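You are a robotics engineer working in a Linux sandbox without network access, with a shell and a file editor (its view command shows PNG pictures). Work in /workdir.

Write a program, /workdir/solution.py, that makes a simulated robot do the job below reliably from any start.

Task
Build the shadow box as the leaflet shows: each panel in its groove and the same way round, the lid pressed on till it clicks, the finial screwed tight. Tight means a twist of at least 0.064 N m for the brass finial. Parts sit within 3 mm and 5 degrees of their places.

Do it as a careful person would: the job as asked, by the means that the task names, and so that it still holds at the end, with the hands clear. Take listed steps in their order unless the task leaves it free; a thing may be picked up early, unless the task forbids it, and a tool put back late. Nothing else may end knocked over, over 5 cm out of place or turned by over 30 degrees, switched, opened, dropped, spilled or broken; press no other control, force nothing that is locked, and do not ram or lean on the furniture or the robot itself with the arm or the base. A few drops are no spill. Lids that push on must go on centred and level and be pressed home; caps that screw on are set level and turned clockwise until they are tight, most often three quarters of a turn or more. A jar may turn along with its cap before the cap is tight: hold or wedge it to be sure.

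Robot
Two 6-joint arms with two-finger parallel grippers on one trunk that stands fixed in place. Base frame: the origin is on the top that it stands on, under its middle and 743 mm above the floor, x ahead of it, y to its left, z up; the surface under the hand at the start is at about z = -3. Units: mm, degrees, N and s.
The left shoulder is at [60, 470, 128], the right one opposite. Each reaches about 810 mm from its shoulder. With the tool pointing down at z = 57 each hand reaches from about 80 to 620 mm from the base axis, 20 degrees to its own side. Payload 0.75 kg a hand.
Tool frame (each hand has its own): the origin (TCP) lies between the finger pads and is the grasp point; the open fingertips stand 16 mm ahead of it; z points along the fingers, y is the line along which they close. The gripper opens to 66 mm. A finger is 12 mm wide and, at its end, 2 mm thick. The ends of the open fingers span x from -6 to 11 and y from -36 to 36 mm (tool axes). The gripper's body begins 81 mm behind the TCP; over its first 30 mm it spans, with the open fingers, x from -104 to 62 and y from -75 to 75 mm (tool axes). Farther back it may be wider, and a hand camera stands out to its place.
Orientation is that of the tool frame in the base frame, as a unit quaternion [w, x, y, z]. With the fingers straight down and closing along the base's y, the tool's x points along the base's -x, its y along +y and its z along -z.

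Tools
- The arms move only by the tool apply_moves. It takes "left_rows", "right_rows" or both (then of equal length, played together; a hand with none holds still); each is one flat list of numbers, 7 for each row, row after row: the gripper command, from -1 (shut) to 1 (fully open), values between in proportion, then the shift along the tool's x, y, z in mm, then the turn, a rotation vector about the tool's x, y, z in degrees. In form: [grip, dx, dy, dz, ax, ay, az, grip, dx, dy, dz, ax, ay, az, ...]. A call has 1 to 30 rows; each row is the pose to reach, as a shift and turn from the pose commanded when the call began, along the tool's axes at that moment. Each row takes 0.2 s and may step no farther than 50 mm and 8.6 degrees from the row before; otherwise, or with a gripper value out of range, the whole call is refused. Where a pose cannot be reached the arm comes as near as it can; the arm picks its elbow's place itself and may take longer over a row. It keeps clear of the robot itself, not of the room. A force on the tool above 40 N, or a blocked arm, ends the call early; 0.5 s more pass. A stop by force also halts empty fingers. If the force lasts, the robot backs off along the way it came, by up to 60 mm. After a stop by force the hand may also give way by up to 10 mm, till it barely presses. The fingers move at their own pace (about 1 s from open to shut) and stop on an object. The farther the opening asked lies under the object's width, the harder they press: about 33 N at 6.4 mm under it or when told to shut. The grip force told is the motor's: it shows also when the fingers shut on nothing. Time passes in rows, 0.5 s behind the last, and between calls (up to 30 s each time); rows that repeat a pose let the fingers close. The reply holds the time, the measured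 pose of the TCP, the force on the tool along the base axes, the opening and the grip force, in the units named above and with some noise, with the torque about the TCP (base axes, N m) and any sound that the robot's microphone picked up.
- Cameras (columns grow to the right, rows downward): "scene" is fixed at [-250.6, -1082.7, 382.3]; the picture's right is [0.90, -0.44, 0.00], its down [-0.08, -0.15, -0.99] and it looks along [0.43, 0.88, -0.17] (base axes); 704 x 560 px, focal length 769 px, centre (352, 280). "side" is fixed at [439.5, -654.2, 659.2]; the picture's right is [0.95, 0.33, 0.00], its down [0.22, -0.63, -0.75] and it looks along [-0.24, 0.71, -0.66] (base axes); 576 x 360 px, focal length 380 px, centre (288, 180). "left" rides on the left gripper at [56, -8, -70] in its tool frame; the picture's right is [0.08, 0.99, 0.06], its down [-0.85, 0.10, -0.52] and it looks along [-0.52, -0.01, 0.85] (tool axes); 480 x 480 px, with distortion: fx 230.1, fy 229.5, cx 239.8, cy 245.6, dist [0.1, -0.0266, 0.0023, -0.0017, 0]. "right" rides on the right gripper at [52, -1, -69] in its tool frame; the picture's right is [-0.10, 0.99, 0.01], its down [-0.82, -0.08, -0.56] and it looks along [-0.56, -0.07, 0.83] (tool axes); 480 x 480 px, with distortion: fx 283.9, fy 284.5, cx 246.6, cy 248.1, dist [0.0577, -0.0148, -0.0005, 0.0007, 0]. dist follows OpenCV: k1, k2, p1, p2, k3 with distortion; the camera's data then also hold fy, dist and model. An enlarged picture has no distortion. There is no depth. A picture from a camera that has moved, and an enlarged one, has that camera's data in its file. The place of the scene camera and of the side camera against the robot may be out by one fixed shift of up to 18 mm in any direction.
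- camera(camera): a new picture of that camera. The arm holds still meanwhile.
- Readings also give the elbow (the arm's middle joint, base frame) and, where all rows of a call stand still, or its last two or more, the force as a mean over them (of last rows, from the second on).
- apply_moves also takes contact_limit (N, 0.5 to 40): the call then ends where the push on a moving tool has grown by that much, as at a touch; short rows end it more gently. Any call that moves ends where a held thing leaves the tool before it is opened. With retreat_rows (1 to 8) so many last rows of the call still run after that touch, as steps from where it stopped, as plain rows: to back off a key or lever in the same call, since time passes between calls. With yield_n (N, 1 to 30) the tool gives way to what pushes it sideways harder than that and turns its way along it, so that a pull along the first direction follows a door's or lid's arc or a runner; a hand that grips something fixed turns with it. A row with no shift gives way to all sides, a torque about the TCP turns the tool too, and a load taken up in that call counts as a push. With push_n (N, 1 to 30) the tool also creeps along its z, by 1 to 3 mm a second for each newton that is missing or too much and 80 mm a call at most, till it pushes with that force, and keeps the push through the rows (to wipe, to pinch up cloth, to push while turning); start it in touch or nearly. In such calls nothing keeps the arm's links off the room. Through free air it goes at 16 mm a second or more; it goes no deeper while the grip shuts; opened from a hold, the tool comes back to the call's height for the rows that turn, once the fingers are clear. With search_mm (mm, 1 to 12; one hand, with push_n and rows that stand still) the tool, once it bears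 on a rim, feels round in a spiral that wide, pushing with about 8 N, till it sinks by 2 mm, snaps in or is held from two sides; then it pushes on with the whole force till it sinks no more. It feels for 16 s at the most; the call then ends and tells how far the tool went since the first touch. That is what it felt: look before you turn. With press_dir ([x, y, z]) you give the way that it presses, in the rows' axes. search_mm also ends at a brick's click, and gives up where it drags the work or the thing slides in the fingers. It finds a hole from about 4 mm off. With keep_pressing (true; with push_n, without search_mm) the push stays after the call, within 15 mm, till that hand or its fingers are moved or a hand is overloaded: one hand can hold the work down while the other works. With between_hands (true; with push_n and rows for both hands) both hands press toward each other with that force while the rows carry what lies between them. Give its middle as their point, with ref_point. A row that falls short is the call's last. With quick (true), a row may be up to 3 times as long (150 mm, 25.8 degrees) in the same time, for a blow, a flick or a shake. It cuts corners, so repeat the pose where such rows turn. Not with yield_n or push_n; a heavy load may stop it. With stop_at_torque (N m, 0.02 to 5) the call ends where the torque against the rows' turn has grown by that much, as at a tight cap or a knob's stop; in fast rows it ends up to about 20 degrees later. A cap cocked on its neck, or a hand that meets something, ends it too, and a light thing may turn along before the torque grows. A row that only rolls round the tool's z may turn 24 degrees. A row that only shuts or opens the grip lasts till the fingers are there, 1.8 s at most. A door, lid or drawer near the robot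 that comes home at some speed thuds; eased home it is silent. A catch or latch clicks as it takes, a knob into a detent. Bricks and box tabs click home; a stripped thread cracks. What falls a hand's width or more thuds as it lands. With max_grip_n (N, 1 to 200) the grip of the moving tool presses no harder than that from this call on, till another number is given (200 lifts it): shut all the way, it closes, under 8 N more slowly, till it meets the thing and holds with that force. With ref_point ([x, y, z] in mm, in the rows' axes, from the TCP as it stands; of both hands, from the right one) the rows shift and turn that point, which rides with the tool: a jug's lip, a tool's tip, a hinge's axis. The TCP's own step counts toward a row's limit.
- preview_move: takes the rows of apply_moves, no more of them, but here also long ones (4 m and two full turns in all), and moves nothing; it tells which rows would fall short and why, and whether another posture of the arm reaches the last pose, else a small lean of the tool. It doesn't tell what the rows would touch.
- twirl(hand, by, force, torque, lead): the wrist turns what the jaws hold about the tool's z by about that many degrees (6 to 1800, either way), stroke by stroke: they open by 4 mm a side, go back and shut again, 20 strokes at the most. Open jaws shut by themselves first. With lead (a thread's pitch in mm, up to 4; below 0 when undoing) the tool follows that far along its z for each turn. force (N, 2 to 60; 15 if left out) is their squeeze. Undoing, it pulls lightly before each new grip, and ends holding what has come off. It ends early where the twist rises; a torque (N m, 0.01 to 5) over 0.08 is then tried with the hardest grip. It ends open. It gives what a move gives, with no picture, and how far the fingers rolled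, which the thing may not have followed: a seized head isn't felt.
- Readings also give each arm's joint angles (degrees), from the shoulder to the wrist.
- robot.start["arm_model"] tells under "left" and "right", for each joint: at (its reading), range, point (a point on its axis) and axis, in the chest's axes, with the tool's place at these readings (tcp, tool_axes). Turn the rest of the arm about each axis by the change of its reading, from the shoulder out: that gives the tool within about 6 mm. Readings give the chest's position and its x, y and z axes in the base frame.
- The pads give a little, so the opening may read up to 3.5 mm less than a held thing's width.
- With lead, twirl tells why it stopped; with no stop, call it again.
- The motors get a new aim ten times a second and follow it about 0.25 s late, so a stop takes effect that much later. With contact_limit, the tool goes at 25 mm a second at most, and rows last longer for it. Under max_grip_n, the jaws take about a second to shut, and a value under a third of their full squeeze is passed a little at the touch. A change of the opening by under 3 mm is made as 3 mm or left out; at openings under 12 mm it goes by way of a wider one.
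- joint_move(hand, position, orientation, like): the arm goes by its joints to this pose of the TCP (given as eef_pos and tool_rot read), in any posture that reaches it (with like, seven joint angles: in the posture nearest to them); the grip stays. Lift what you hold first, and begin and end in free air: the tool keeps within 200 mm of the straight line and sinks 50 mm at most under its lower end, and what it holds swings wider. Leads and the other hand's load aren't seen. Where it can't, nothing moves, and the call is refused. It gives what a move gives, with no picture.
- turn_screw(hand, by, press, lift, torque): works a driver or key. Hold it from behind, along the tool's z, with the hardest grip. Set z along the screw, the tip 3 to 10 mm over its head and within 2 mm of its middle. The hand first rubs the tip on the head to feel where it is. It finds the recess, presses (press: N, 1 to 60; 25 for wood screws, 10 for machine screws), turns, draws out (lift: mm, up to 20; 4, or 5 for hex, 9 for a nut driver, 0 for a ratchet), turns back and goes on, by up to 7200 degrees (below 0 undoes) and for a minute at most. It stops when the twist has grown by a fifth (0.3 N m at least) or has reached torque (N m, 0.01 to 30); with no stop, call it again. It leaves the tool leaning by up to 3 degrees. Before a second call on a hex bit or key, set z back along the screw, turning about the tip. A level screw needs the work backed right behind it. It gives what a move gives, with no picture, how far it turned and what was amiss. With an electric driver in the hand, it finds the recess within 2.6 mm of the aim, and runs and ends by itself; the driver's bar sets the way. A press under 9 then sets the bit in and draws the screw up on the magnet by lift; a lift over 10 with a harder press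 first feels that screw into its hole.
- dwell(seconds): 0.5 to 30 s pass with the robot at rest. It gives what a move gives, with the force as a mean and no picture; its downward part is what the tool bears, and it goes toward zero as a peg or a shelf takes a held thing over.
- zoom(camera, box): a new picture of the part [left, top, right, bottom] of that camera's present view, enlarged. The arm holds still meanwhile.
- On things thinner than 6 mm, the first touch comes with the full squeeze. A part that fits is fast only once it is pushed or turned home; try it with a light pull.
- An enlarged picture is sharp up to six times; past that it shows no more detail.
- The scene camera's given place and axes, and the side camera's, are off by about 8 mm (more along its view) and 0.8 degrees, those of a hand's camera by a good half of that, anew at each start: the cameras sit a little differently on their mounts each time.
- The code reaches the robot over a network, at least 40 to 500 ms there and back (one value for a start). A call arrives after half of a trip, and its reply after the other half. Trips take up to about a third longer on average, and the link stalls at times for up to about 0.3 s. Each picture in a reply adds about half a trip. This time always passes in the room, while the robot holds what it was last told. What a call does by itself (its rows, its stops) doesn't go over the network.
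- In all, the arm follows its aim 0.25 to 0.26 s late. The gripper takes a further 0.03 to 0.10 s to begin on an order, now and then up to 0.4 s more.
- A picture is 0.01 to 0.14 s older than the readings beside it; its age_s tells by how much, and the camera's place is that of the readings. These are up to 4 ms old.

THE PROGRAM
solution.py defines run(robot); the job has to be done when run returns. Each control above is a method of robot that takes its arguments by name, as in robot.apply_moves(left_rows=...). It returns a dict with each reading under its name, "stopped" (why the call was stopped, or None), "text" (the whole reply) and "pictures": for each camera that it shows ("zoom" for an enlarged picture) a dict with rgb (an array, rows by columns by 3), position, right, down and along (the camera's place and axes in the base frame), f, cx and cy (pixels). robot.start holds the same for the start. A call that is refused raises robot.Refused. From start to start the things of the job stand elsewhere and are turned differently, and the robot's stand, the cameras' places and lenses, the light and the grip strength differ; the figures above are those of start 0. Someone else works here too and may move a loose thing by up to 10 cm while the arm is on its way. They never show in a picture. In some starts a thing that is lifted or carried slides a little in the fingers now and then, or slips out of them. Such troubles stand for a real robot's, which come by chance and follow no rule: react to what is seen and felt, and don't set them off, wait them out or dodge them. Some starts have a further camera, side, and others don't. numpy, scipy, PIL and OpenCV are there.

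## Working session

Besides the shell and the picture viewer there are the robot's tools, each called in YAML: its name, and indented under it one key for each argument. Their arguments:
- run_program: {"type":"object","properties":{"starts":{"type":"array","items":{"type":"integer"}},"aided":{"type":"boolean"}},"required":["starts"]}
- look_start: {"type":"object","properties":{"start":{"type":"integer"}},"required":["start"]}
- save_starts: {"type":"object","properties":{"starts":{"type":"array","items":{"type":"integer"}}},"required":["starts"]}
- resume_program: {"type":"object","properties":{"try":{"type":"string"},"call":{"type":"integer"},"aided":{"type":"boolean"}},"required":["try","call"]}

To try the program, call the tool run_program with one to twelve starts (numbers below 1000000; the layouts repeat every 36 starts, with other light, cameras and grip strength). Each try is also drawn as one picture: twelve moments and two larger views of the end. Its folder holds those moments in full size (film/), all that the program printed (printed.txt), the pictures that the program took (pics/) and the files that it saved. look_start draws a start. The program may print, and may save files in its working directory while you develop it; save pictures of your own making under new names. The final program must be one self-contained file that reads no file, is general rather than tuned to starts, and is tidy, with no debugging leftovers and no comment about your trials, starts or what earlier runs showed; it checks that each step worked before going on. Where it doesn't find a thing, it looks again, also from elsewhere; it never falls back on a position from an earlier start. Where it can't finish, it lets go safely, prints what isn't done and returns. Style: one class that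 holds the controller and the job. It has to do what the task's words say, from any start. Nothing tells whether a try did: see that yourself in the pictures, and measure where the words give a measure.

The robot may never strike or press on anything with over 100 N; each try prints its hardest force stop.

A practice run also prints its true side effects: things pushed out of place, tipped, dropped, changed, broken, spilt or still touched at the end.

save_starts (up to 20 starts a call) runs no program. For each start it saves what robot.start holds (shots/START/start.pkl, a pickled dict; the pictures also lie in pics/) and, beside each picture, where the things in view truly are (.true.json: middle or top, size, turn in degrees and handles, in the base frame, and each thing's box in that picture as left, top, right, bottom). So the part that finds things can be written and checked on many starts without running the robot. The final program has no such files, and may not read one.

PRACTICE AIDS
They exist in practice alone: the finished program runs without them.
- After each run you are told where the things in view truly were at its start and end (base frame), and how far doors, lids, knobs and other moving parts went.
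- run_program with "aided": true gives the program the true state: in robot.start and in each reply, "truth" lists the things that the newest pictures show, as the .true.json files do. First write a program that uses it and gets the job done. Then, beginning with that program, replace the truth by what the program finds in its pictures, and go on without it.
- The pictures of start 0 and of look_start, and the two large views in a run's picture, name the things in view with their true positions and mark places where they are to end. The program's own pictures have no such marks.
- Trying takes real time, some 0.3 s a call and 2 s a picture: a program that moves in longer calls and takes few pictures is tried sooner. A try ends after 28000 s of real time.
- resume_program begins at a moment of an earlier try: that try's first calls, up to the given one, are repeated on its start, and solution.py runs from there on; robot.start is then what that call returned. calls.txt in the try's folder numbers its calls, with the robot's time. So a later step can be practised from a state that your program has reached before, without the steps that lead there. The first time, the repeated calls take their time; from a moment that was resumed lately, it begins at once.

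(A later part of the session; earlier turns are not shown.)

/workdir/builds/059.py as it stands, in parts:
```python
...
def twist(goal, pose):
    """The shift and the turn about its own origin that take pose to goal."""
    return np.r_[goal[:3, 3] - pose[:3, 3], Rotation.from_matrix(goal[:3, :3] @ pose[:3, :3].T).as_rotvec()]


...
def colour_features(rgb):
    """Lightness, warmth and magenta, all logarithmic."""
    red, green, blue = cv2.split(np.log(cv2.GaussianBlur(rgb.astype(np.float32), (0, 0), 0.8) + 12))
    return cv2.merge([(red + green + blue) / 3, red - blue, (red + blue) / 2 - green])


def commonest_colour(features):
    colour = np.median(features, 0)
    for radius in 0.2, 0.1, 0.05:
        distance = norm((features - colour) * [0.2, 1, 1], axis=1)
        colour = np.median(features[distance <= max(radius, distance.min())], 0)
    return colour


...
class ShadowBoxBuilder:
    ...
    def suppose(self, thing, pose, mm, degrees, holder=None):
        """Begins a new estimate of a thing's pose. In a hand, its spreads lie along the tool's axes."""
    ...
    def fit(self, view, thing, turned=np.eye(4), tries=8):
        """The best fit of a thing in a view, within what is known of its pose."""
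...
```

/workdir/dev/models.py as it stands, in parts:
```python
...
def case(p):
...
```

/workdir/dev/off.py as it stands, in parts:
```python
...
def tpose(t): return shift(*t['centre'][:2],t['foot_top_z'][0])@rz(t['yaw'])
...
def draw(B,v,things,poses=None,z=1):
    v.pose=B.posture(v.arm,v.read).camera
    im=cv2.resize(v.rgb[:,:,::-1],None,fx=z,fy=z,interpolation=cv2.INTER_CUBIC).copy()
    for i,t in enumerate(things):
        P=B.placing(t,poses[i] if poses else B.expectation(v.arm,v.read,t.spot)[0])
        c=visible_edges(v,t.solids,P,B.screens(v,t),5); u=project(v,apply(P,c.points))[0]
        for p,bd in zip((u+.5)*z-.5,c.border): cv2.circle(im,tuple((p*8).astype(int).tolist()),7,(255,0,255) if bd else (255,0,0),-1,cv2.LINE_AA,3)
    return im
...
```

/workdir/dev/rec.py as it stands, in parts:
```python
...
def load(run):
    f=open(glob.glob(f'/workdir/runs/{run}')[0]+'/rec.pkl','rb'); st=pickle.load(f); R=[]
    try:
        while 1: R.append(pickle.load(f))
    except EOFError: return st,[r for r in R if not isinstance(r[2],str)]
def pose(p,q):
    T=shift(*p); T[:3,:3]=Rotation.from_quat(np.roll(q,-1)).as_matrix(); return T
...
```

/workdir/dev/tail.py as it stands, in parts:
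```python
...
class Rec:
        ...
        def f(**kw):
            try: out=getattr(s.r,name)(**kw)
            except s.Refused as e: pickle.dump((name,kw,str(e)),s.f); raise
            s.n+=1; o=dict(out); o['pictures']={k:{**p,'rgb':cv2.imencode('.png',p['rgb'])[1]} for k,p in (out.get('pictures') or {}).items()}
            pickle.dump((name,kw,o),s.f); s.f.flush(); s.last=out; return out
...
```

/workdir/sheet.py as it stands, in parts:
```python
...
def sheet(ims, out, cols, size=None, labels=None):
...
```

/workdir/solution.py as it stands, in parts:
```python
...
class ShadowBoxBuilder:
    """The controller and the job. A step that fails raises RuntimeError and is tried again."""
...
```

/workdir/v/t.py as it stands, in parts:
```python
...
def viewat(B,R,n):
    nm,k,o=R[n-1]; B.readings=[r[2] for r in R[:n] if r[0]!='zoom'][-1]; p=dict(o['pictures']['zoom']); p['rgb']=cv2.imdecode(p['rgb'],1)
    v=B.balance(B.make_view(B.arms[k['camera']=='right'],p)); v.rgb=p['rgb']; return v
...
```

View /workdir/v/a.png

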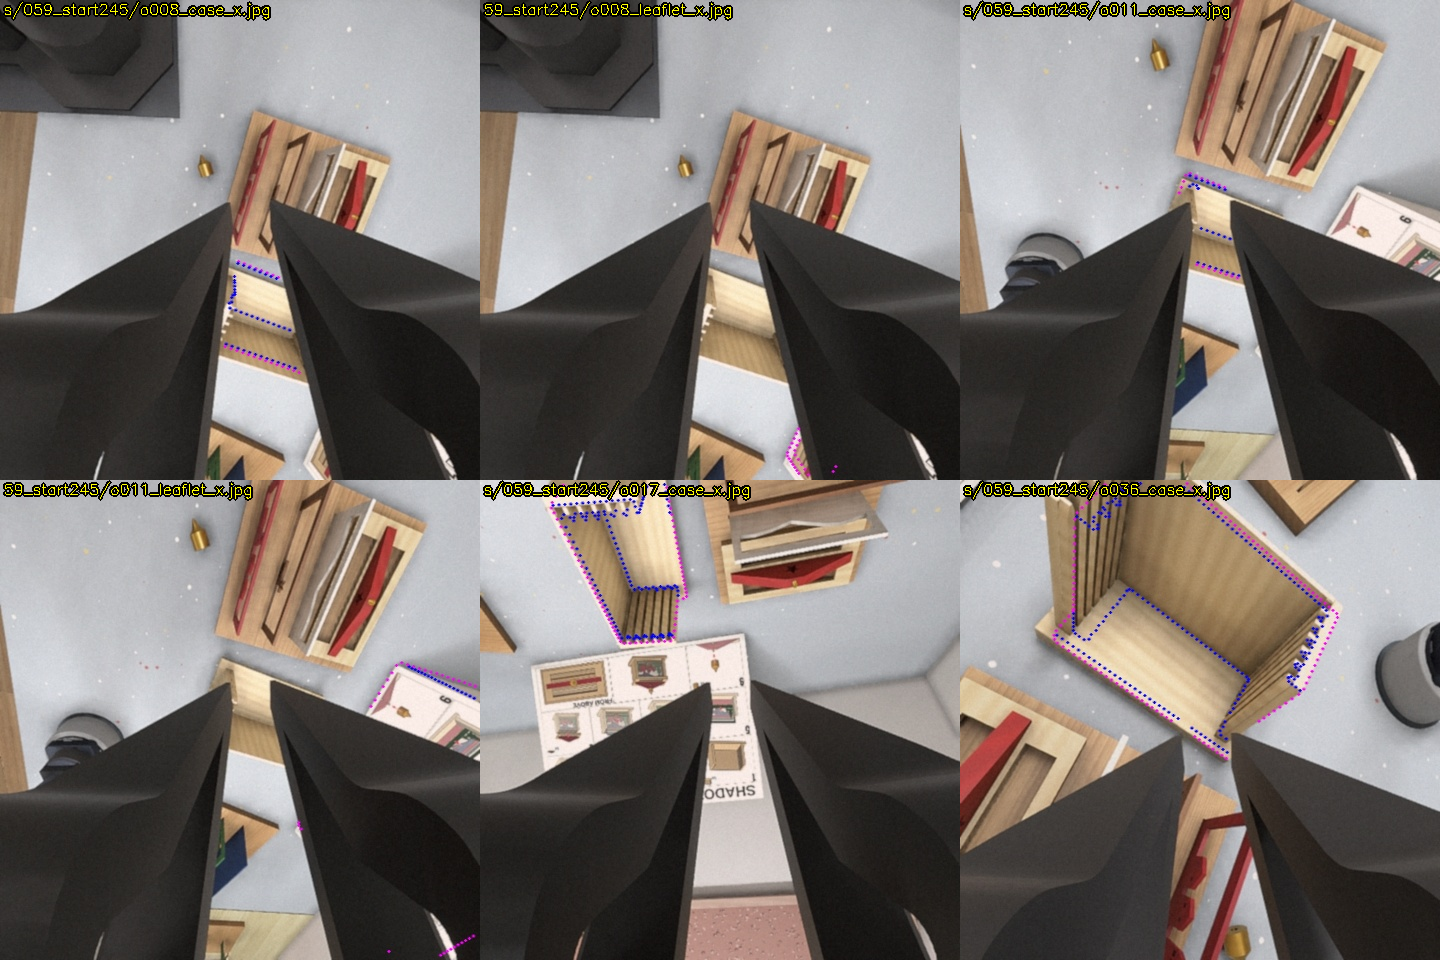

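```bash
cd /workdir && grep -H "END cpu" runs/0[345]*/log.txt | sed 's/:\[/ /' | sort -k2 -n -r | head -5; ls runs/059_start240 | grep -v "^[or][0-9]\|^state"; ls -l --time-style=+%T runs/059_start24*/log.txt runs/059_start24*/solution.py | awk '{print $6,$7}'; dmesg 2>/dev/null | tail -3; cat > v/q3.py <<'E'
import re,glob,sys,os
from off import *
import rec
np.set_printoptions(precision=2,suppress=True,linewidth=200)
for run in ['059_start245','059_start241','059_start243','054_start228','054_start229']:
    st,R=rec.load(run); B=ShadowBoxBuilder(Record(start=st))
    for a in B.arms:
        p=st['pictures'][a.name]; z=next(o['pictures']['zoom'] for n,kw,o in R if n=='zoom' and kw['camera']==a.name)
        print(run,a.name,p['rgb'].shape,p['f'],p.get('fy'),p['cx'],p['cy'],p.get('dist'),p.get('model'),'|',z['f'],z['cx'],z['cy'],a.mount[:3,3])
E
./py v/q3.py; cat v/t.py | head -20; sed -n 1,57p dev/off.py
```

```text
runs/049_start221/log.txt 1183 t2959] END cpu 306
runs/049_start227/log.txt 1095 t2315] END cpu 205
runs/047_start211/log.txt 1072 t2353] END cpu 160
runs/047_start208/log.txt 906 t1923] END cpu 149
runs/049_start217/log.txt 872 t1836] END cpu 146
col.pkl
log.txt
pics
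printed.txt
rec.pkl
solution.py
21:57:52 runs/059_start240/log.txt
21:25:53 runs/059_start240/solution.py
21:50:22 runs/059_start241/log.txt
21:26:28 runs/059_start241/solution.py
21:57:54 runs/059_start242/log.txt
21:26:25 runs/059_start242/solution.py
21:49:24 runs/059_start243/log.txt
21:26:26 runs/059_start243/solution.py
21:57:42 runs/059_start244/log.txt
21:26:23 runs/059_start244/solution.py
21:51:11 runs/059_start245/log.txt
21:25:52 runs/059_start245/solution.py
21:50:32 runs/059_start246/log.txt
21:25:51 runs/059_start246/solution.py
21:57:50 runs/059_start247/log.txt
21:25:48 runs/059_start247/solution.py
059_start245 left (480, 480, 3) 254.3 254.2 242.2 242.9 [ 0.07 -0.03 -0.   -0.    0.  ] radial | 264.1 241.0 242.0 [ 52.25  -0.18 -68.09]
059_start245 right (480, 480, 3) 251.6 251.8 251.9 237.8 [ 0.05 -0.02  0.    0.    0.  ] radial | 257.7 252.4 237.6 [ 47.72  -3.28 -65.68]
059_start241 left (480, 480, 3) 292.4 293.0 246.8 237.0 [ 0.06 -0.03  0.   -0.    0.  ] radial | 300.9 246.4 237.0 [ 54.1    2.01 -64.22]
059_start241 right (480, 480, 3) 261.0 260.6 242.3 234.4 [ 0.06 -0.02 -0.    0.    0.  ] radial | 269.4 242.8 234.4 [ 49.88  -2.08 -66.67]
059_start243 left (480, 480, 3) 266.0 265.8 252.4 233.3 [ 0.1  -0.03  0.   -0.    0.  ] radial | 281.3 251.3 234.1 [ 55.5    1.81 -68.2 ]
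059_start243 right (480, 480, 3) 262.9 263.7 245.7 229.3 [ 0.06 -0.03  0.    0.    0.  ] radial | 270.1 246.6 229.4 [ 46.2   -1.92 -67.28]
054_start228 left (480, 480, 3) 277.9 277.5 244.8 234.2 [ 0.1  -0.01  0.   -0.    0.  ] radial | 295.0 244.1 235.6 [ 49.44  -1.68 -67.45]
054_start228 right (480, 480, 3) 242.6 242.9 233.0 230.0 [ 0.07 -0.03 -0.   -0.    0.  ] radial | 253.8 232.9 229.7 [ 46.9    3.02 -66.82]
054_start229 left (480, 480, 3) 232.6 232.1 239.4 241.5 [ 0.09 -0.02  0.   -0.    0.  ] radial | 246.8 238.9 241.5 [ 48.26  -0.62 -67.35]
054_start229 right (480, 480, 3) 216.3 216.7 239.8 237.5 [ 0.1  -0.02  0.    0.    0.  ] radial | 233.7 240.0 239.2 [ 52.34  -2.46 -67.23]
from off import *
import rec
def viewat(B,R,n):
    nm,k,o=R[n-1]; B.readings=[r[2] for r in R[:n] if r[0]!='zoom'][-1]; p=dict(o['pictures']['zoom']); p['rgb']=cv2.imdecode(p['rgb'],1)
    v=B.balance(B.make_view(B.arms[k['camera']=='right'],p)); v.rgb=p['rgb']; return v
if __name__=='__main__':
  for r,st,n in (144,134,128),(148,132,127):
    B,_=loadstate(f'runs/040_start{r}/state{st}.pkl'); R=rec.load(f'040_start{r}')[1]; v=viewat(B,R,n); P=B.where(B.case)
    for i in range(3):
        B.suppose(B.case,P@shift(*np.random.normal(size=2)*2),5,4); f=B.fit(v,B.case); print(r,round(f.share,2),twist(f.pose,P)[:3])
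import sys,glob,pickle,time; sys.path[:0]=['/workdir/dev','/workdir']
src=''.join(open(f).read() for f in sorted(glob.glob('/workdir/src/[a-y]_*.py'))); open('/workdir/v/sol.py','w').write(src)
exec(compile(src,'/workdir/v/sol.py','exec'))
from truth import truth; from sheet import sheet
np.set_printoptions(suppress=True,precision=2,linewidth=200)
def tscale(s):
    t=truth(s); return np.sum([t[n]['size'] for n in('grooved case','gabled lid','slotted board')])/(176+92+114.55+165.2+80.2+53+190+210+16)
def tpose(t): return shift(*t['centre'][:2],t['foot_top_z'][0])@rz(t['yaw'])
def load7(s):
    L=pickle.load(open(f'/workdir/runs/007_start{s}/log.pkl','rb')); B=ShadowBoxBuilder(Record(start=L[0]['r'])); V=[]
    for e in L:
        if 'zoom' in e['r'].get('pictures',{}):
            B.readings=e['last']; p=e['r']['pictures']['zoom']; v=B.make_view(B.arms[e['h']=='right'],p); v.tag=e['tag']; v.rgb=p['rgb']; V.append(v)
    for a in B.arms: a.tone=commonest_colour(np.vstack([v.features[:180:4,::4].reshape(-1,3) for v in V if v.tag=='survey' and v.arm is a]))
    for v in V: B.balance(v)
    return B,V
def draw(B,v,things,poses=None,z=1):
    v.pose=B.posture(v.arm,v.read).camera
    im=cv2.resize(v.rgb[:,:,::-1],None,fx=z,fy=z,interpolation=cv2.INTER_CUBIC).copy()
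    for i,t in enumerate(things):
        P=B.placing(t,poses[i] if poses else B.expectation(v.arm,v.read,t.spot)[0])
        c=visible_edges(v,t.solids,P,B.screens(v,t),5); u=project(v,apply(P,c.points))[0]
        for p,bd in zip((u+.5)*z-.5,c.border): cv2.circle(im,tuple((p*8).astype(int).tolist()),7,(255,0,255) if bd else (255,0,0),-1,cv2.LINE_AA,3)
    return im
def loadcal(s):
    B,V=load7(s); B.unknowns,B.covariance,B.spots,B.sightings,B.arms,B.case.spot=pickle.load(open(f'/workdir/v/cal{s}.pkl','rb'))
    for v in V: v.arm=B.arms[v.arm.name=='right']
    return B,V,[v for v in V if v.tag=='survey'],truth(s)
def loadcal(s):
    B,V=load7(s); D=pickle.load(open(f'/workdir/v/cal{s}.pkl','rb'))
    for k in 'unknowns covariance spots sightings arms'.split(): setattr(B,k,D[k])
    for a,b in zip(B.things,D['things']): a.spot=b.spot
    for v in V: v.arm=B.arms[v.arm.name=='right']
    return B,V,[v for v in V if v.tag=='survey'],truth(s)
def observe(B,v,th,pose=None):
    e,v.pose,J=B.expectation(v.arm,v.read,th.spot)
    return Record(v=Record(**v.__dict__),pose=e if pose is None else pose,exp=e,cov=J@B.uncertainty(th.spot)@J.T+np.diag([.05]*3+[2e-6]*3),others=B.screens(v,th),size=B.size(th))
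def fit_dims(fn,par,free,obs,sigs,pr=.05):
    for sig in sigs:
        H=np.eye(len(free))*pr; g=np.zeros(len(free)); keep=[]; hits=[]
        S=fn(Record(**par)); dS=[fn(Record(**{**par,f:par[f]+.01})) for f in free]
        E=np.vstack([p.edges for p in S]); idx=[[np.abs(p.edges[:,:,None]-p.corners).sum(-1).argmin(-1)] for p in S]
        dE=[(np.vstack([p.corners[i[0]] for p,i in zip(D,idx)])-E)*100 for D in dS]
        for o in obs:
            v=o.v; P=o.pose*[o.size,o.size,o.size,1]; c=visible_edges(v,S,P,o.others,3)
            if len(c.points)<12: continue
            run=E[:,1]-E[:,0]; tt=np.clip(((c.points[:,None]-E[:,0])*run).sum(-1)/(run**2).sum(-1),0,1); k=norm(E[:,0]+tt[...,None]*run-c.points[:,None],axis=-1).argmin(1); tt=tt[np.arange(len(k)),k][:,None]
            u,n,z=lay_out(v,P,c.points,c.tangents); off,m=match_edges(v,c,u,n,sig)
            gain=np.c_[n*v.f,(n*(v.centre-u)).sum(1)]/z[:,None]@v.pose[:3,:3].T
            Jp=np.c_[gain,np.cross(c.points@P[:3,:3].T,gain)]; Jd=np.array([(gain*((d[k,0]*(1-tt)+d[k,1]*tt)@P[:3,:3].T)).sum(1) for d in dE]).T
            w=m/(1+(off/(sig*1.2))**2)**2*.5; A=inv(Jp.T@(Jp*w[:,None])+inv(o.cov)); b=Jp.T@(w*off)+inv(o.cov)@twist(o.exp,o.pose); C=Jd.T@(Jp*w[:,None])
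            H+=Jd.T@(Jd*w[:,None])-C@A@C.T; g+=Jd.T@(w*off)-C@A@b; keep.append((o,A,b,C)); hits.append((np.minimum(m/.25,1)*(abs(off)<1.2)).mean())
        d=np.linalg.solve(H,g)
        for f,x in zip(free,d): par[f]+=x
        for o,A,b,C in keep: o.pose=nudge(o.pose,A@(b-C.T@d))
    print(', '.join(f'{k}={x:.2f}' for k,x in par.items()),'share',np.percentile(hits,[0,10,50,100])); return par
def loadstate(f='/workdir/v/state.pkl'):
```

```bash
cd /workdir && cat > v/q4.py <<'E'
from off import *
import rec
sys.path.append('/workdir/v')
from t import viewat
st,R=rec.load('059_start245'); B=ShadowBoxBuilder(Record(start=st)); B.dbg=lambda *a:None
T=[t for t in st['truth'] if 'case' in t['name']][0]; print(T['size'],T['foot_top_z']); P=tpose(T); sc=max(T['size'][:2])/176
for a in B.arms: a.tone=np.zeros(3)
for a,ns in zip(B.arms,((8,11,14),(22,25,28))):
    V=[]
    for n in ns:
        p=dict(R[n-1][2]['pictures']['zoom']); V.append(colour_features(cv2.imdecode(p['rgb'],1)))
    a.tone=commonest_colour(np.vstack([v[:180:4,::4].reshape(-1,3) for v in V]))
ims=[]
for n in 14,17,36,47,52,57,62,65,68,31,41:
    v=viewat(B,R,n); B.unknowns[0]=sc; B.unknowns[1]=P[2,3]; B.case.flat=False
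    B.suppose(B.case,P,15,3); f=max([B.fit(v,B.case,tries=12) for _ in range(2)],key=lambda f:f.support)
    cam=P@inv(f.pose)@v.pose; print(n,v.arm.name,round(f.share,2),f.count,twist(cam,v.pose)*[1,1,1,57,57,57],'along',round(twist(cam,v.pose)[:3]@v.pose[:3,2],1),v.read[v.arm.name].round())
    ims.append(draw(B,v,[B.case],[f.pose])[:,:,::-1])
sheet(ims[2:8],'/workdir/v/a.png',3,(400,400),['']*6)
E
./py v/q4.py; grep "> find leaflet" runs/059_start245/log.txt | awk '{print $NF}' | tr '\n' ' '
```

```text
[181.0, 95.0, 118.0] [-4.0, 114.0]
14 left 0.67 286 [ 10.08 -11.87  12.68   3.43  -0.27   4.46] along 0.3 [-59.  -4.  76.  -8.  95.  30.]
17 left 0.66 295 [ 13.02 -12.21  12.67   1.3   -2.16   4.17] along 8.0 [-68. -18.  92.  16.  87. -41.]
36 left 0.49 473 [-16.68   5.7  -22.15   2.41   2.11   1.71] along 23.1 [ -18.   -8.  120.  -56.   70. -105.]
47 left 0.5 381 [-10.23   1.15  -4.26   1.41  -1.58   2.79] along 7.2 [-54. -16. 111. -14.  56. 164.]
52 left 0.55 596 [ -9.94   2.19 -18.17   4.22   1.97   1.67] along 18.7 [ -24.    7.   94.  -45.   83. -163.]
57 left 0.56 592 [-8.38 -5.99 11.17 -3.7  -2.13  0.39] along -12.7 [-100.  -15.  126.   51.   66.   87.]
62 left 0.79 684 [-14.58 -14.93 -17.53   2.32   2.91  -0.96] along 25.9 [ -18.  -31.  152.  -83.   50. -138.]
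65 left 0.39 666 [ 5.77 -7.93 -4.81  3.35 -2.16  4.46] along 1.2 [ -58.    6.   75.   -7.   88. -163.]
68 left 0.62 792 [ -2.23 -10.98 -10.83   3.38   1.82  -0.5 ] along 10.4 [-30. -23. 139. -71.  39. -33.]
31 right 0.81 294 [ 7.81 -4.42  5.43 -0.52  2.86 -0.11] along 1.5 [ 68. -18.  92. -16.  87.  41.]
41 right 0.89 517 [ 12.21 -12.64  -0.84   0.85   2.87  -0.16] along 0.5 [ 57. -10. 120.  38.  26. 109.]
1.0199 1.0195 1.0207 1.0204 1.0208 1.0210 1.0234 1.0211 1.0194 1.0222 
```

View /workdir/v/a.png

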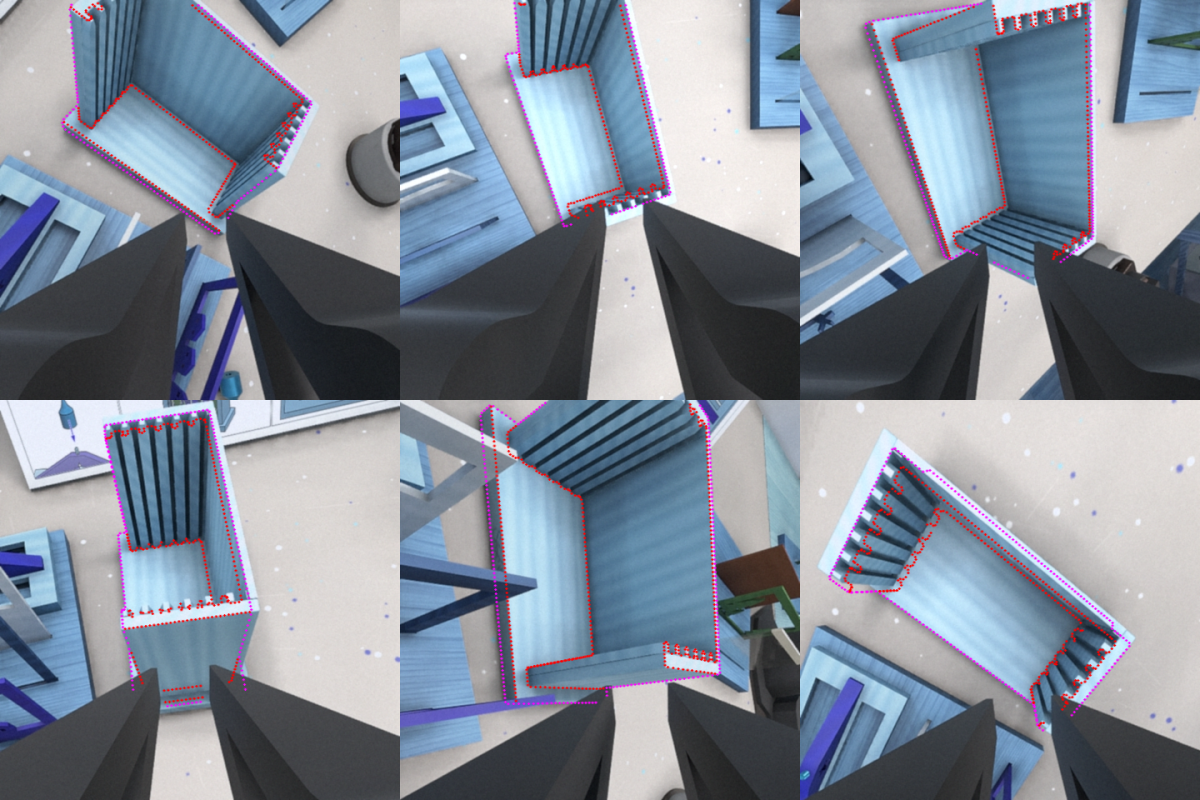

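```bash
cd /workdir && cat src/c_vision.py
```

```text
# ---------------------------------------------------------------------------------------- pictures


def colour_features(rgb):
    """Lightness, warmth and magenta, all logarithmic."""
    red, green, blue = cv2.split(np.log(cv2.GaussianBlur(rgb.astype(np.float32), (0, 0), 0.8) + 12))
    return cv2.merge([(red + green + blue) / 3, red - blue, (red + blue) / 2 - green])


def commonest_colour(features):
    colour = np.median(features, 0)
    for radius in 0.2, 0.1, 0.05:
        distance = norm((features - colour) * [0.2, 1, 1], axis=1)
        colour = np.median(features[distance <= max(radius, distance.min())], 0)
    return colour


def likeness(features, paint):
    warmth, fall, magenta, spread, lightness, latitude = np.moveaxis(PAINTS[paint], -1, 0)
    light, warm, pink = np.moveaxis(features, -1, 0)
    hue = ((warm + fall * light - warmth) ** 2 + 2 * (pink - magenta) ** 2) / spread ** 2
    return np.exp(-0.5 * (hue + ((light - lightness) / latitude) ** 2))


def shrink(view, factor):
    features = cv2.resize(view.features, None, fx=1 / factor, fy=1 / factor, interpolation=cv2.INTER_AREA)
    return Record(**{**vars(view), 'features': features, 'f': view.f / factor, 'centre': (view.centre + 0.5) / factor - 0.5})


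def project(view, points):
    """Pixels and depths of points."""
    local = (points - view.pose[:3, 3]) @ view.pose[:3, :3]
    return local[..., :2] / np.maximum(local[..., 2:], 1) * view.f + view.centre, local[..., 2]


def pick_out(view, image, points):
    """What an image of a view holds at rows of points."""
    return cv2.remap(image, project(view, points)[0].astype(np.float32), None, cv2.INTER_LINEAR)


def sight_lines(view, pixels):
    return np.c_[(pixels - view.centre) / view.f, np.ones(len(pixels))] @ view.pose[:3, :3].T


def cast(view, pixels, bodies):
    """Depth, paint and upward slope of the first face of bodies (solids, placing) at each pixel."""
    depth, paint, upward = np.full(len(pixels), 1e4), np.full(len(pixels), -1), np.zeros(len(pixels))
    columns, rows = pixels.T.copy()
    for solids, placing in bodies:
        back = inv(placing)
        eye, lines = apply(back, view.pose[:3, 3]), sight_lines(view, pixels) @ back[:3, :3].T
        for part in solids:
            corners = project(view, apply(placing, part.corners))[0]
            (left, top), (right, bottom) = corners.min(0), corners.max(0)
            near = np.flatnonzero((columns > left) & (columns < right) & (rows > top) & (rows < bottom))
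            if len(near):
                rate = part.planes[:, :3] @ lines[near].T + 1e-12
                reach = -(part.planes[:, :3] @ eye + part.planes[:, 3])[:, None] / rate
                entries = np.where(rate < 0, reach, 0)
                entry = entries.max(0)
                hit = (entry < np.where(rate > 0, reach, 1e4).min(0)) & (entry < depth[near])
                depth[near[hit]], paint[near[hit]] = entry[hit], part.paint
                upward[near[hit]] = (part.planes[:, :3] @ placing[2, :3])[entries[:, hit].argmax(0)]
    return depth, paint, upward


def lay_out(view, placing, points, tangents):
    """Pixels, picture normals and depths of edge points."""
    pixels, depth = project(view, apply(placing, points))
    along = project(view, apply(placing, points + 0.1 * tangents))[0] - pixels + 1e-12
    return pixels, unit(along[:, ::-1] * [-1, 1]), depth


def visible_edges(view, solids, placing, others=(), spacing=4):
    """Points on a body's edges that should show: borders of a paint, and creases lit from above."""
    edges = np.vstack([part.edges for part in solids])
    ends, depth = project(view, apply(placing, edges))
    counts = np.minimum(norm(ends[:, 0] - ends[:, 1], axis=1) / spacing + 0.7, 300).astype(int) * (depth.min(1) > 15)
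    edge = np.repeat(np.arange(len(edges)), counts)
    share = (np.arange(len(edge)) - (np.cumsum(counts) - counts)[edge] + 0.5) / counts[edge]
    run = edges[edge, 1] - edges[edge, 0]
    points, tangents = edges[edge, 0] + share[:, None] * run, unit(run)
    pixels, normals, depth = lay_out(view, placing, points, tangents)
    keep = np.flatnonzero(((pixels > 3) & (pixels < len(view.features) - 4)).all(1))

    def beside(bodies, *offsets):
        found = cast(view, np.vstack([pixels[keep] + offset * normals[keep] for offset in offsets]), bodies)
        return [values.reshape(len(offsets), -1) for values in found]

    if others:
        keep = keep[beside(others, -3, 0, 3)[0].min(0) > depth[keep] - 4]
    first, paint, upward = beside([(solids, placing)], -1.5, 1.5, -0.05, 0.05)
    border = (paint[0] != paint[1]) & (paint[2] != paint[3])
    crease = (paint[0] == paint[1]) & (paint[0] != BRASS) & ((upward[1] - upward[0]) * (upward[3] - upward[2]) > 0.2)
    inward = np.sign(np.where(border, paint[1] - paint[0], upward[1] - upward[0]))
    shows = (border | crease) & (first[2:].min(0) > depth[keep] - 1)
    return Record(points=points[keep[shows]], tangents=tangents[keep[shows]] * inward[shows, None],
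                  border=border[shows], paint=paint[:2].max(0)[shows])


def match_edges(view, edges, pixels, normals, spread):
    """For each edge point, the offset to the likeliest edge in the picture and that edge's merit."""
    reach = int(2.5 * spread) + 2
    across = pixels[:, None] + np.arange(-reach - 2, reach + 3)[:, None] * normals[:, None]
    along = (normals[:, ::-1] * [1, -1])[:, None]
    profile = sum(cv2.remap(view.features, (across + step * along).astype(np.float32), None, cv2.INTER_LINEAR,
                            borderMode=cv2.BORDER_REPLICATE) for step in (-2, 0, 2)) / 3
    slope, alike = (profile[:, 3:-1] - profile[:, 1:-3]) / 2, likeness(profile, edges.paint[:, None])
    burnt = profile[:, 4:, 0] > view.white - 0.04
    border, inside, outside = edges.border[:, None], np.maximum(alike[:, 4:], 0.7 * burnt), alike[:, :-4]
    contrast = np.where(border, np.sqrt(slope ** 2 @ [1, 2.25, 2.25]), np.maximum(slope[..., 0], 0))
    merit = contrast / (contrast + 0.03) * (contrast > 0.01)
    merit *= np.where(border, (0.15 + 0.85 * inside) * (1 - 0.75 * outside), 0.1 + 0.5 * inside)
    contrast *= np.exp(profile[:, 2:-2, 0])
    before, here, after = contrast[:, :-2], contrast[:, 1:-1], contrast[:, 2:]
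    offset = np.arange(1 - reach, reach) + np.clip(
        0.5 * (before - after) / np.minimum(before - 2 * here + after, -1e-9), -0.5, 0.5)
    merit = np.where((here >= before) & (here > after), merit[:, 1:-1], 0)
    best = np.arange(len(merit)), (merit ** 2 * np.exp(-0.5 * (offset / spread) ** 2)).argmax(1)
    return offset[best], merit[best]


def fit_edges(view, solids, size, pose, expected, covariance, others, spreads):
    """Moves a body's pose till its edges lie on those in the picture, narrowing the search by spreads (px)."""
    prior = inv(covariance)
    for count, spread in enumerate(spreads):
        placing = pose * [size, size, size, 1]
        if count % 4 == 0:
            edges = visible_edges(view, solids, placing, others)
        if len(edges.points) < 12:
            return Record(pose=pose, share=0.0, support=0.0, count=0)
        pixels, normals, depth = lay_out(view, placing, edges.points, edges.tangents)
        offset, merit = match_edges(view, edges, pixels, normals, spread)
        merit = merit * (edges.border | (spread < 4.5))
        gain = np.c_[normals * view.f, (normals * (view.centre - pixels)).sum(1)] / depth[:, None] @ view.pose[:3, :3].T
        jacobian = np.c_[gain, np.cross(edges.points @ placing[:3, :3].T, gain)]
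        pull, step = prior @ twist(expected, pose), np.zeros(6)
        for _ in range(4):
            weight = merit / (spread * (1 + ((offset - jacobian @ step) / (0.8 * spread)) ** 2)) ** 2
            information = jacobian.T @ (jacobian * weight[:, None])
            step = np.linalg.solve(information + prior, jacobian.T @ (weight * offset) + pull)
        pose, offset = nudge(pose, step), offset - jacobian @ step
    scatter = inv(information + np.diag([1e-4] * 3 + [1e-1] * 3))
    hits = np.minimum(merit / 0.25, 1) * (np.abs(offset) < 1.2)
    return Record(pose=pose, scatter=scatter, rest=scatter @ jacobian.T @ (weight * offset),
                  share=hits.mean(), support=(hits - 0.3).sum(), count=len(hits))


def paint_maps(view, solids):
    return {paint: cv2.GaussianBlur(likeness(view.features, paint), (0, 0), 2) for paint in {s.paint for s in solids}}


def best_shift(view, maps, solids, placing, reach, others=()):
    """The vote for, and the size of, the picture shift that best puts a body's borders on those of its paints."""
    edges = visible_edges(view, solids, placing, others, spacing=8)
    pixels, normals, _ = lay_out(view, placing, edges.points, edges.tangents)
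    steps = np.arange(-reach, reach + 1, 2 + reach // 30)
    votes = np.zeros((len(steps), len(steps)))
    for paint, side in itertools.product(maps, (1, -1)):
        probes = (pixels + 4 * side * normals + 0.5)[edges.border & (edges.paint == paint)].astype(int)
        columns, rows = np.clip(probes.T[..., None] + steps, 0, len(view.features) - 1)
        votes += side * maps[paint][rows[:, None], columns[..., None]].sum(0)
    return votes.max(), steps[list(np.unravel_index(votes.argmax(), votes.shape))]
```

```bash
cd /workdir && cat > v/q5.py <<'E'
from off import *
import os,re
E=[]
for d in sorted(glob.glob('/workdir/runs/054*')+glob.glob('/workdir/runs/04[0279]*')):
    S=sorted(glob.glob(d+'/state*.pkl'),key=lambda p:int(re.findall(r'state(\d+)',p)[0]))
    if not S: continue
    D=pickle.load(open(S[-1],'rb'))[0]
    for a in D['arms']:
        u=D['unknowns'][a.errors]; E.append(np.r_[u[:8],u[8:11]@a.mount[:3,:3],np.degrees(u[11:]@a.mount[:3,:3])])
E=np.array(E); print(len(E)); print(E.mean(0)); print(E.std(0)); print(np.abs(E).max(0)); print(np.sort(E[:,10]).round(1))
E
./py v/q5.py; python - <<'E'
s=open('v/q4.py').read()
s=s[:s.index('ims=[]')]+'''
for kind,x in ('f',1.05),('f',1.1),('z',10),('z',20),('z',30):
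  out=[]
  for n in 17,36,47,52,57,62,65,68:
    v=viewat(B,R,n); B.unknowns[0]=sc; B.unknowns[1]=P[2,3]; B.case.flat=False
    B.unknowns[10:13]=v.arm.mount[:3,2]*x*(kind=='z'); v.f*=x if kind=='f' else 1
    B.suppose(B.case,P,3,1); f=B.fit(v,B.case,tries=12); cam=P@inv(f.pose)@v.pose
    out.append(f'{f.share:.2f}/{twist(cam,v.pose)[:3]@v.pose[:3,2]:.0f}')
  print(kind,x,*out)
'''
open('v/q6.py','w').write(s)
E
./py v/q6.py
```

```text
114
[-0.11  0.07 -0.03  0.08 -0.11 -0.44  0.07  0.02  0.02  0.01 -0.12  0.02  0.01 -0.01]
[0.79 0.28 0.29 2.28 1.25 2.23 0.16 0.13 3.23 2.5  5.38 0.28 0.28 0.26]
[ 2.32  0.76  0.75  5.89  3.46  5.4   0.49  0.38  8.79  7.88 14.68  0.81  0.71  0.7 ]
[-14.7 -13.2 -12.2 -10.   -9.8  -9.8  -9.7  -8.2  -7.6  -6.9  -6.8  -6.4  -5.6  -5.6  -5.6  -5.5  -5.4  -5.3  -5.2  -5.2  -5.1  -4.8  -4.7  -4.6  -4.2  -4.2  -4.2  -4.1  -4.   -3.6  -3.4  -3.2  -3.1
  -3.   -2.8  -2.5  -2.5  -2.3  -2.2  -2.1  -2.1  -1.8  -1.7  -1.6  -1.6  -1.2  -1.2  -1.2  -0.9  -0.8  -0.7  -0.7  -0.5  -0.4  -0.4  -0.3  -0.1  -0.1  -0.1  -0.    0.1   0.1   0.2   0.2   0.3   0.3
   0.5   0.8   0.8   0.9   1.    1.1   1.3   1.3   1.6   1.7   1.7   1.8   1.9   2.    2.2   2.7   3.2   3.5   3.6   3.7   3.7   3.9   4.1   4.5   4.9   5.    5.1   5.2   5.3   5.4   5.5   5.9   6.
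   6.2   7.1   7.1   7.4   7.5   7.8   7.8   7.9   8.6   8.7   8.8   8.9   9.8  12.   13.9]
[181.0, 95.0, 118.0] [-4.0, 114.0]
f 1.05 0.54/-11 0.52/14 0.55/-4 0.50/6 0.47/-31 0.79/15 0.38/0 0.41/1
f 1.1 0.55/-22 0.54/3 0.52/-17 0.43/-9 0.53/-30 0.72/3 0.38/-13 0.37/-9
z 10 0.67/-2 0.57/14 0.51/-5 0.55/9 0.58/-23 0.80/16 0.36/-18 0.61/0
z 20 0.65/-12 0.58/4 0.53/-14 0.56/-1 0.58/-33 0.81/6 0.38/-5 0.57/-10
z 30 0.65/-23 0.90/-4 0.53/-24 0.55/-11 0.59/-43 0.82/-4 0.36/-15 0.57/-20
```

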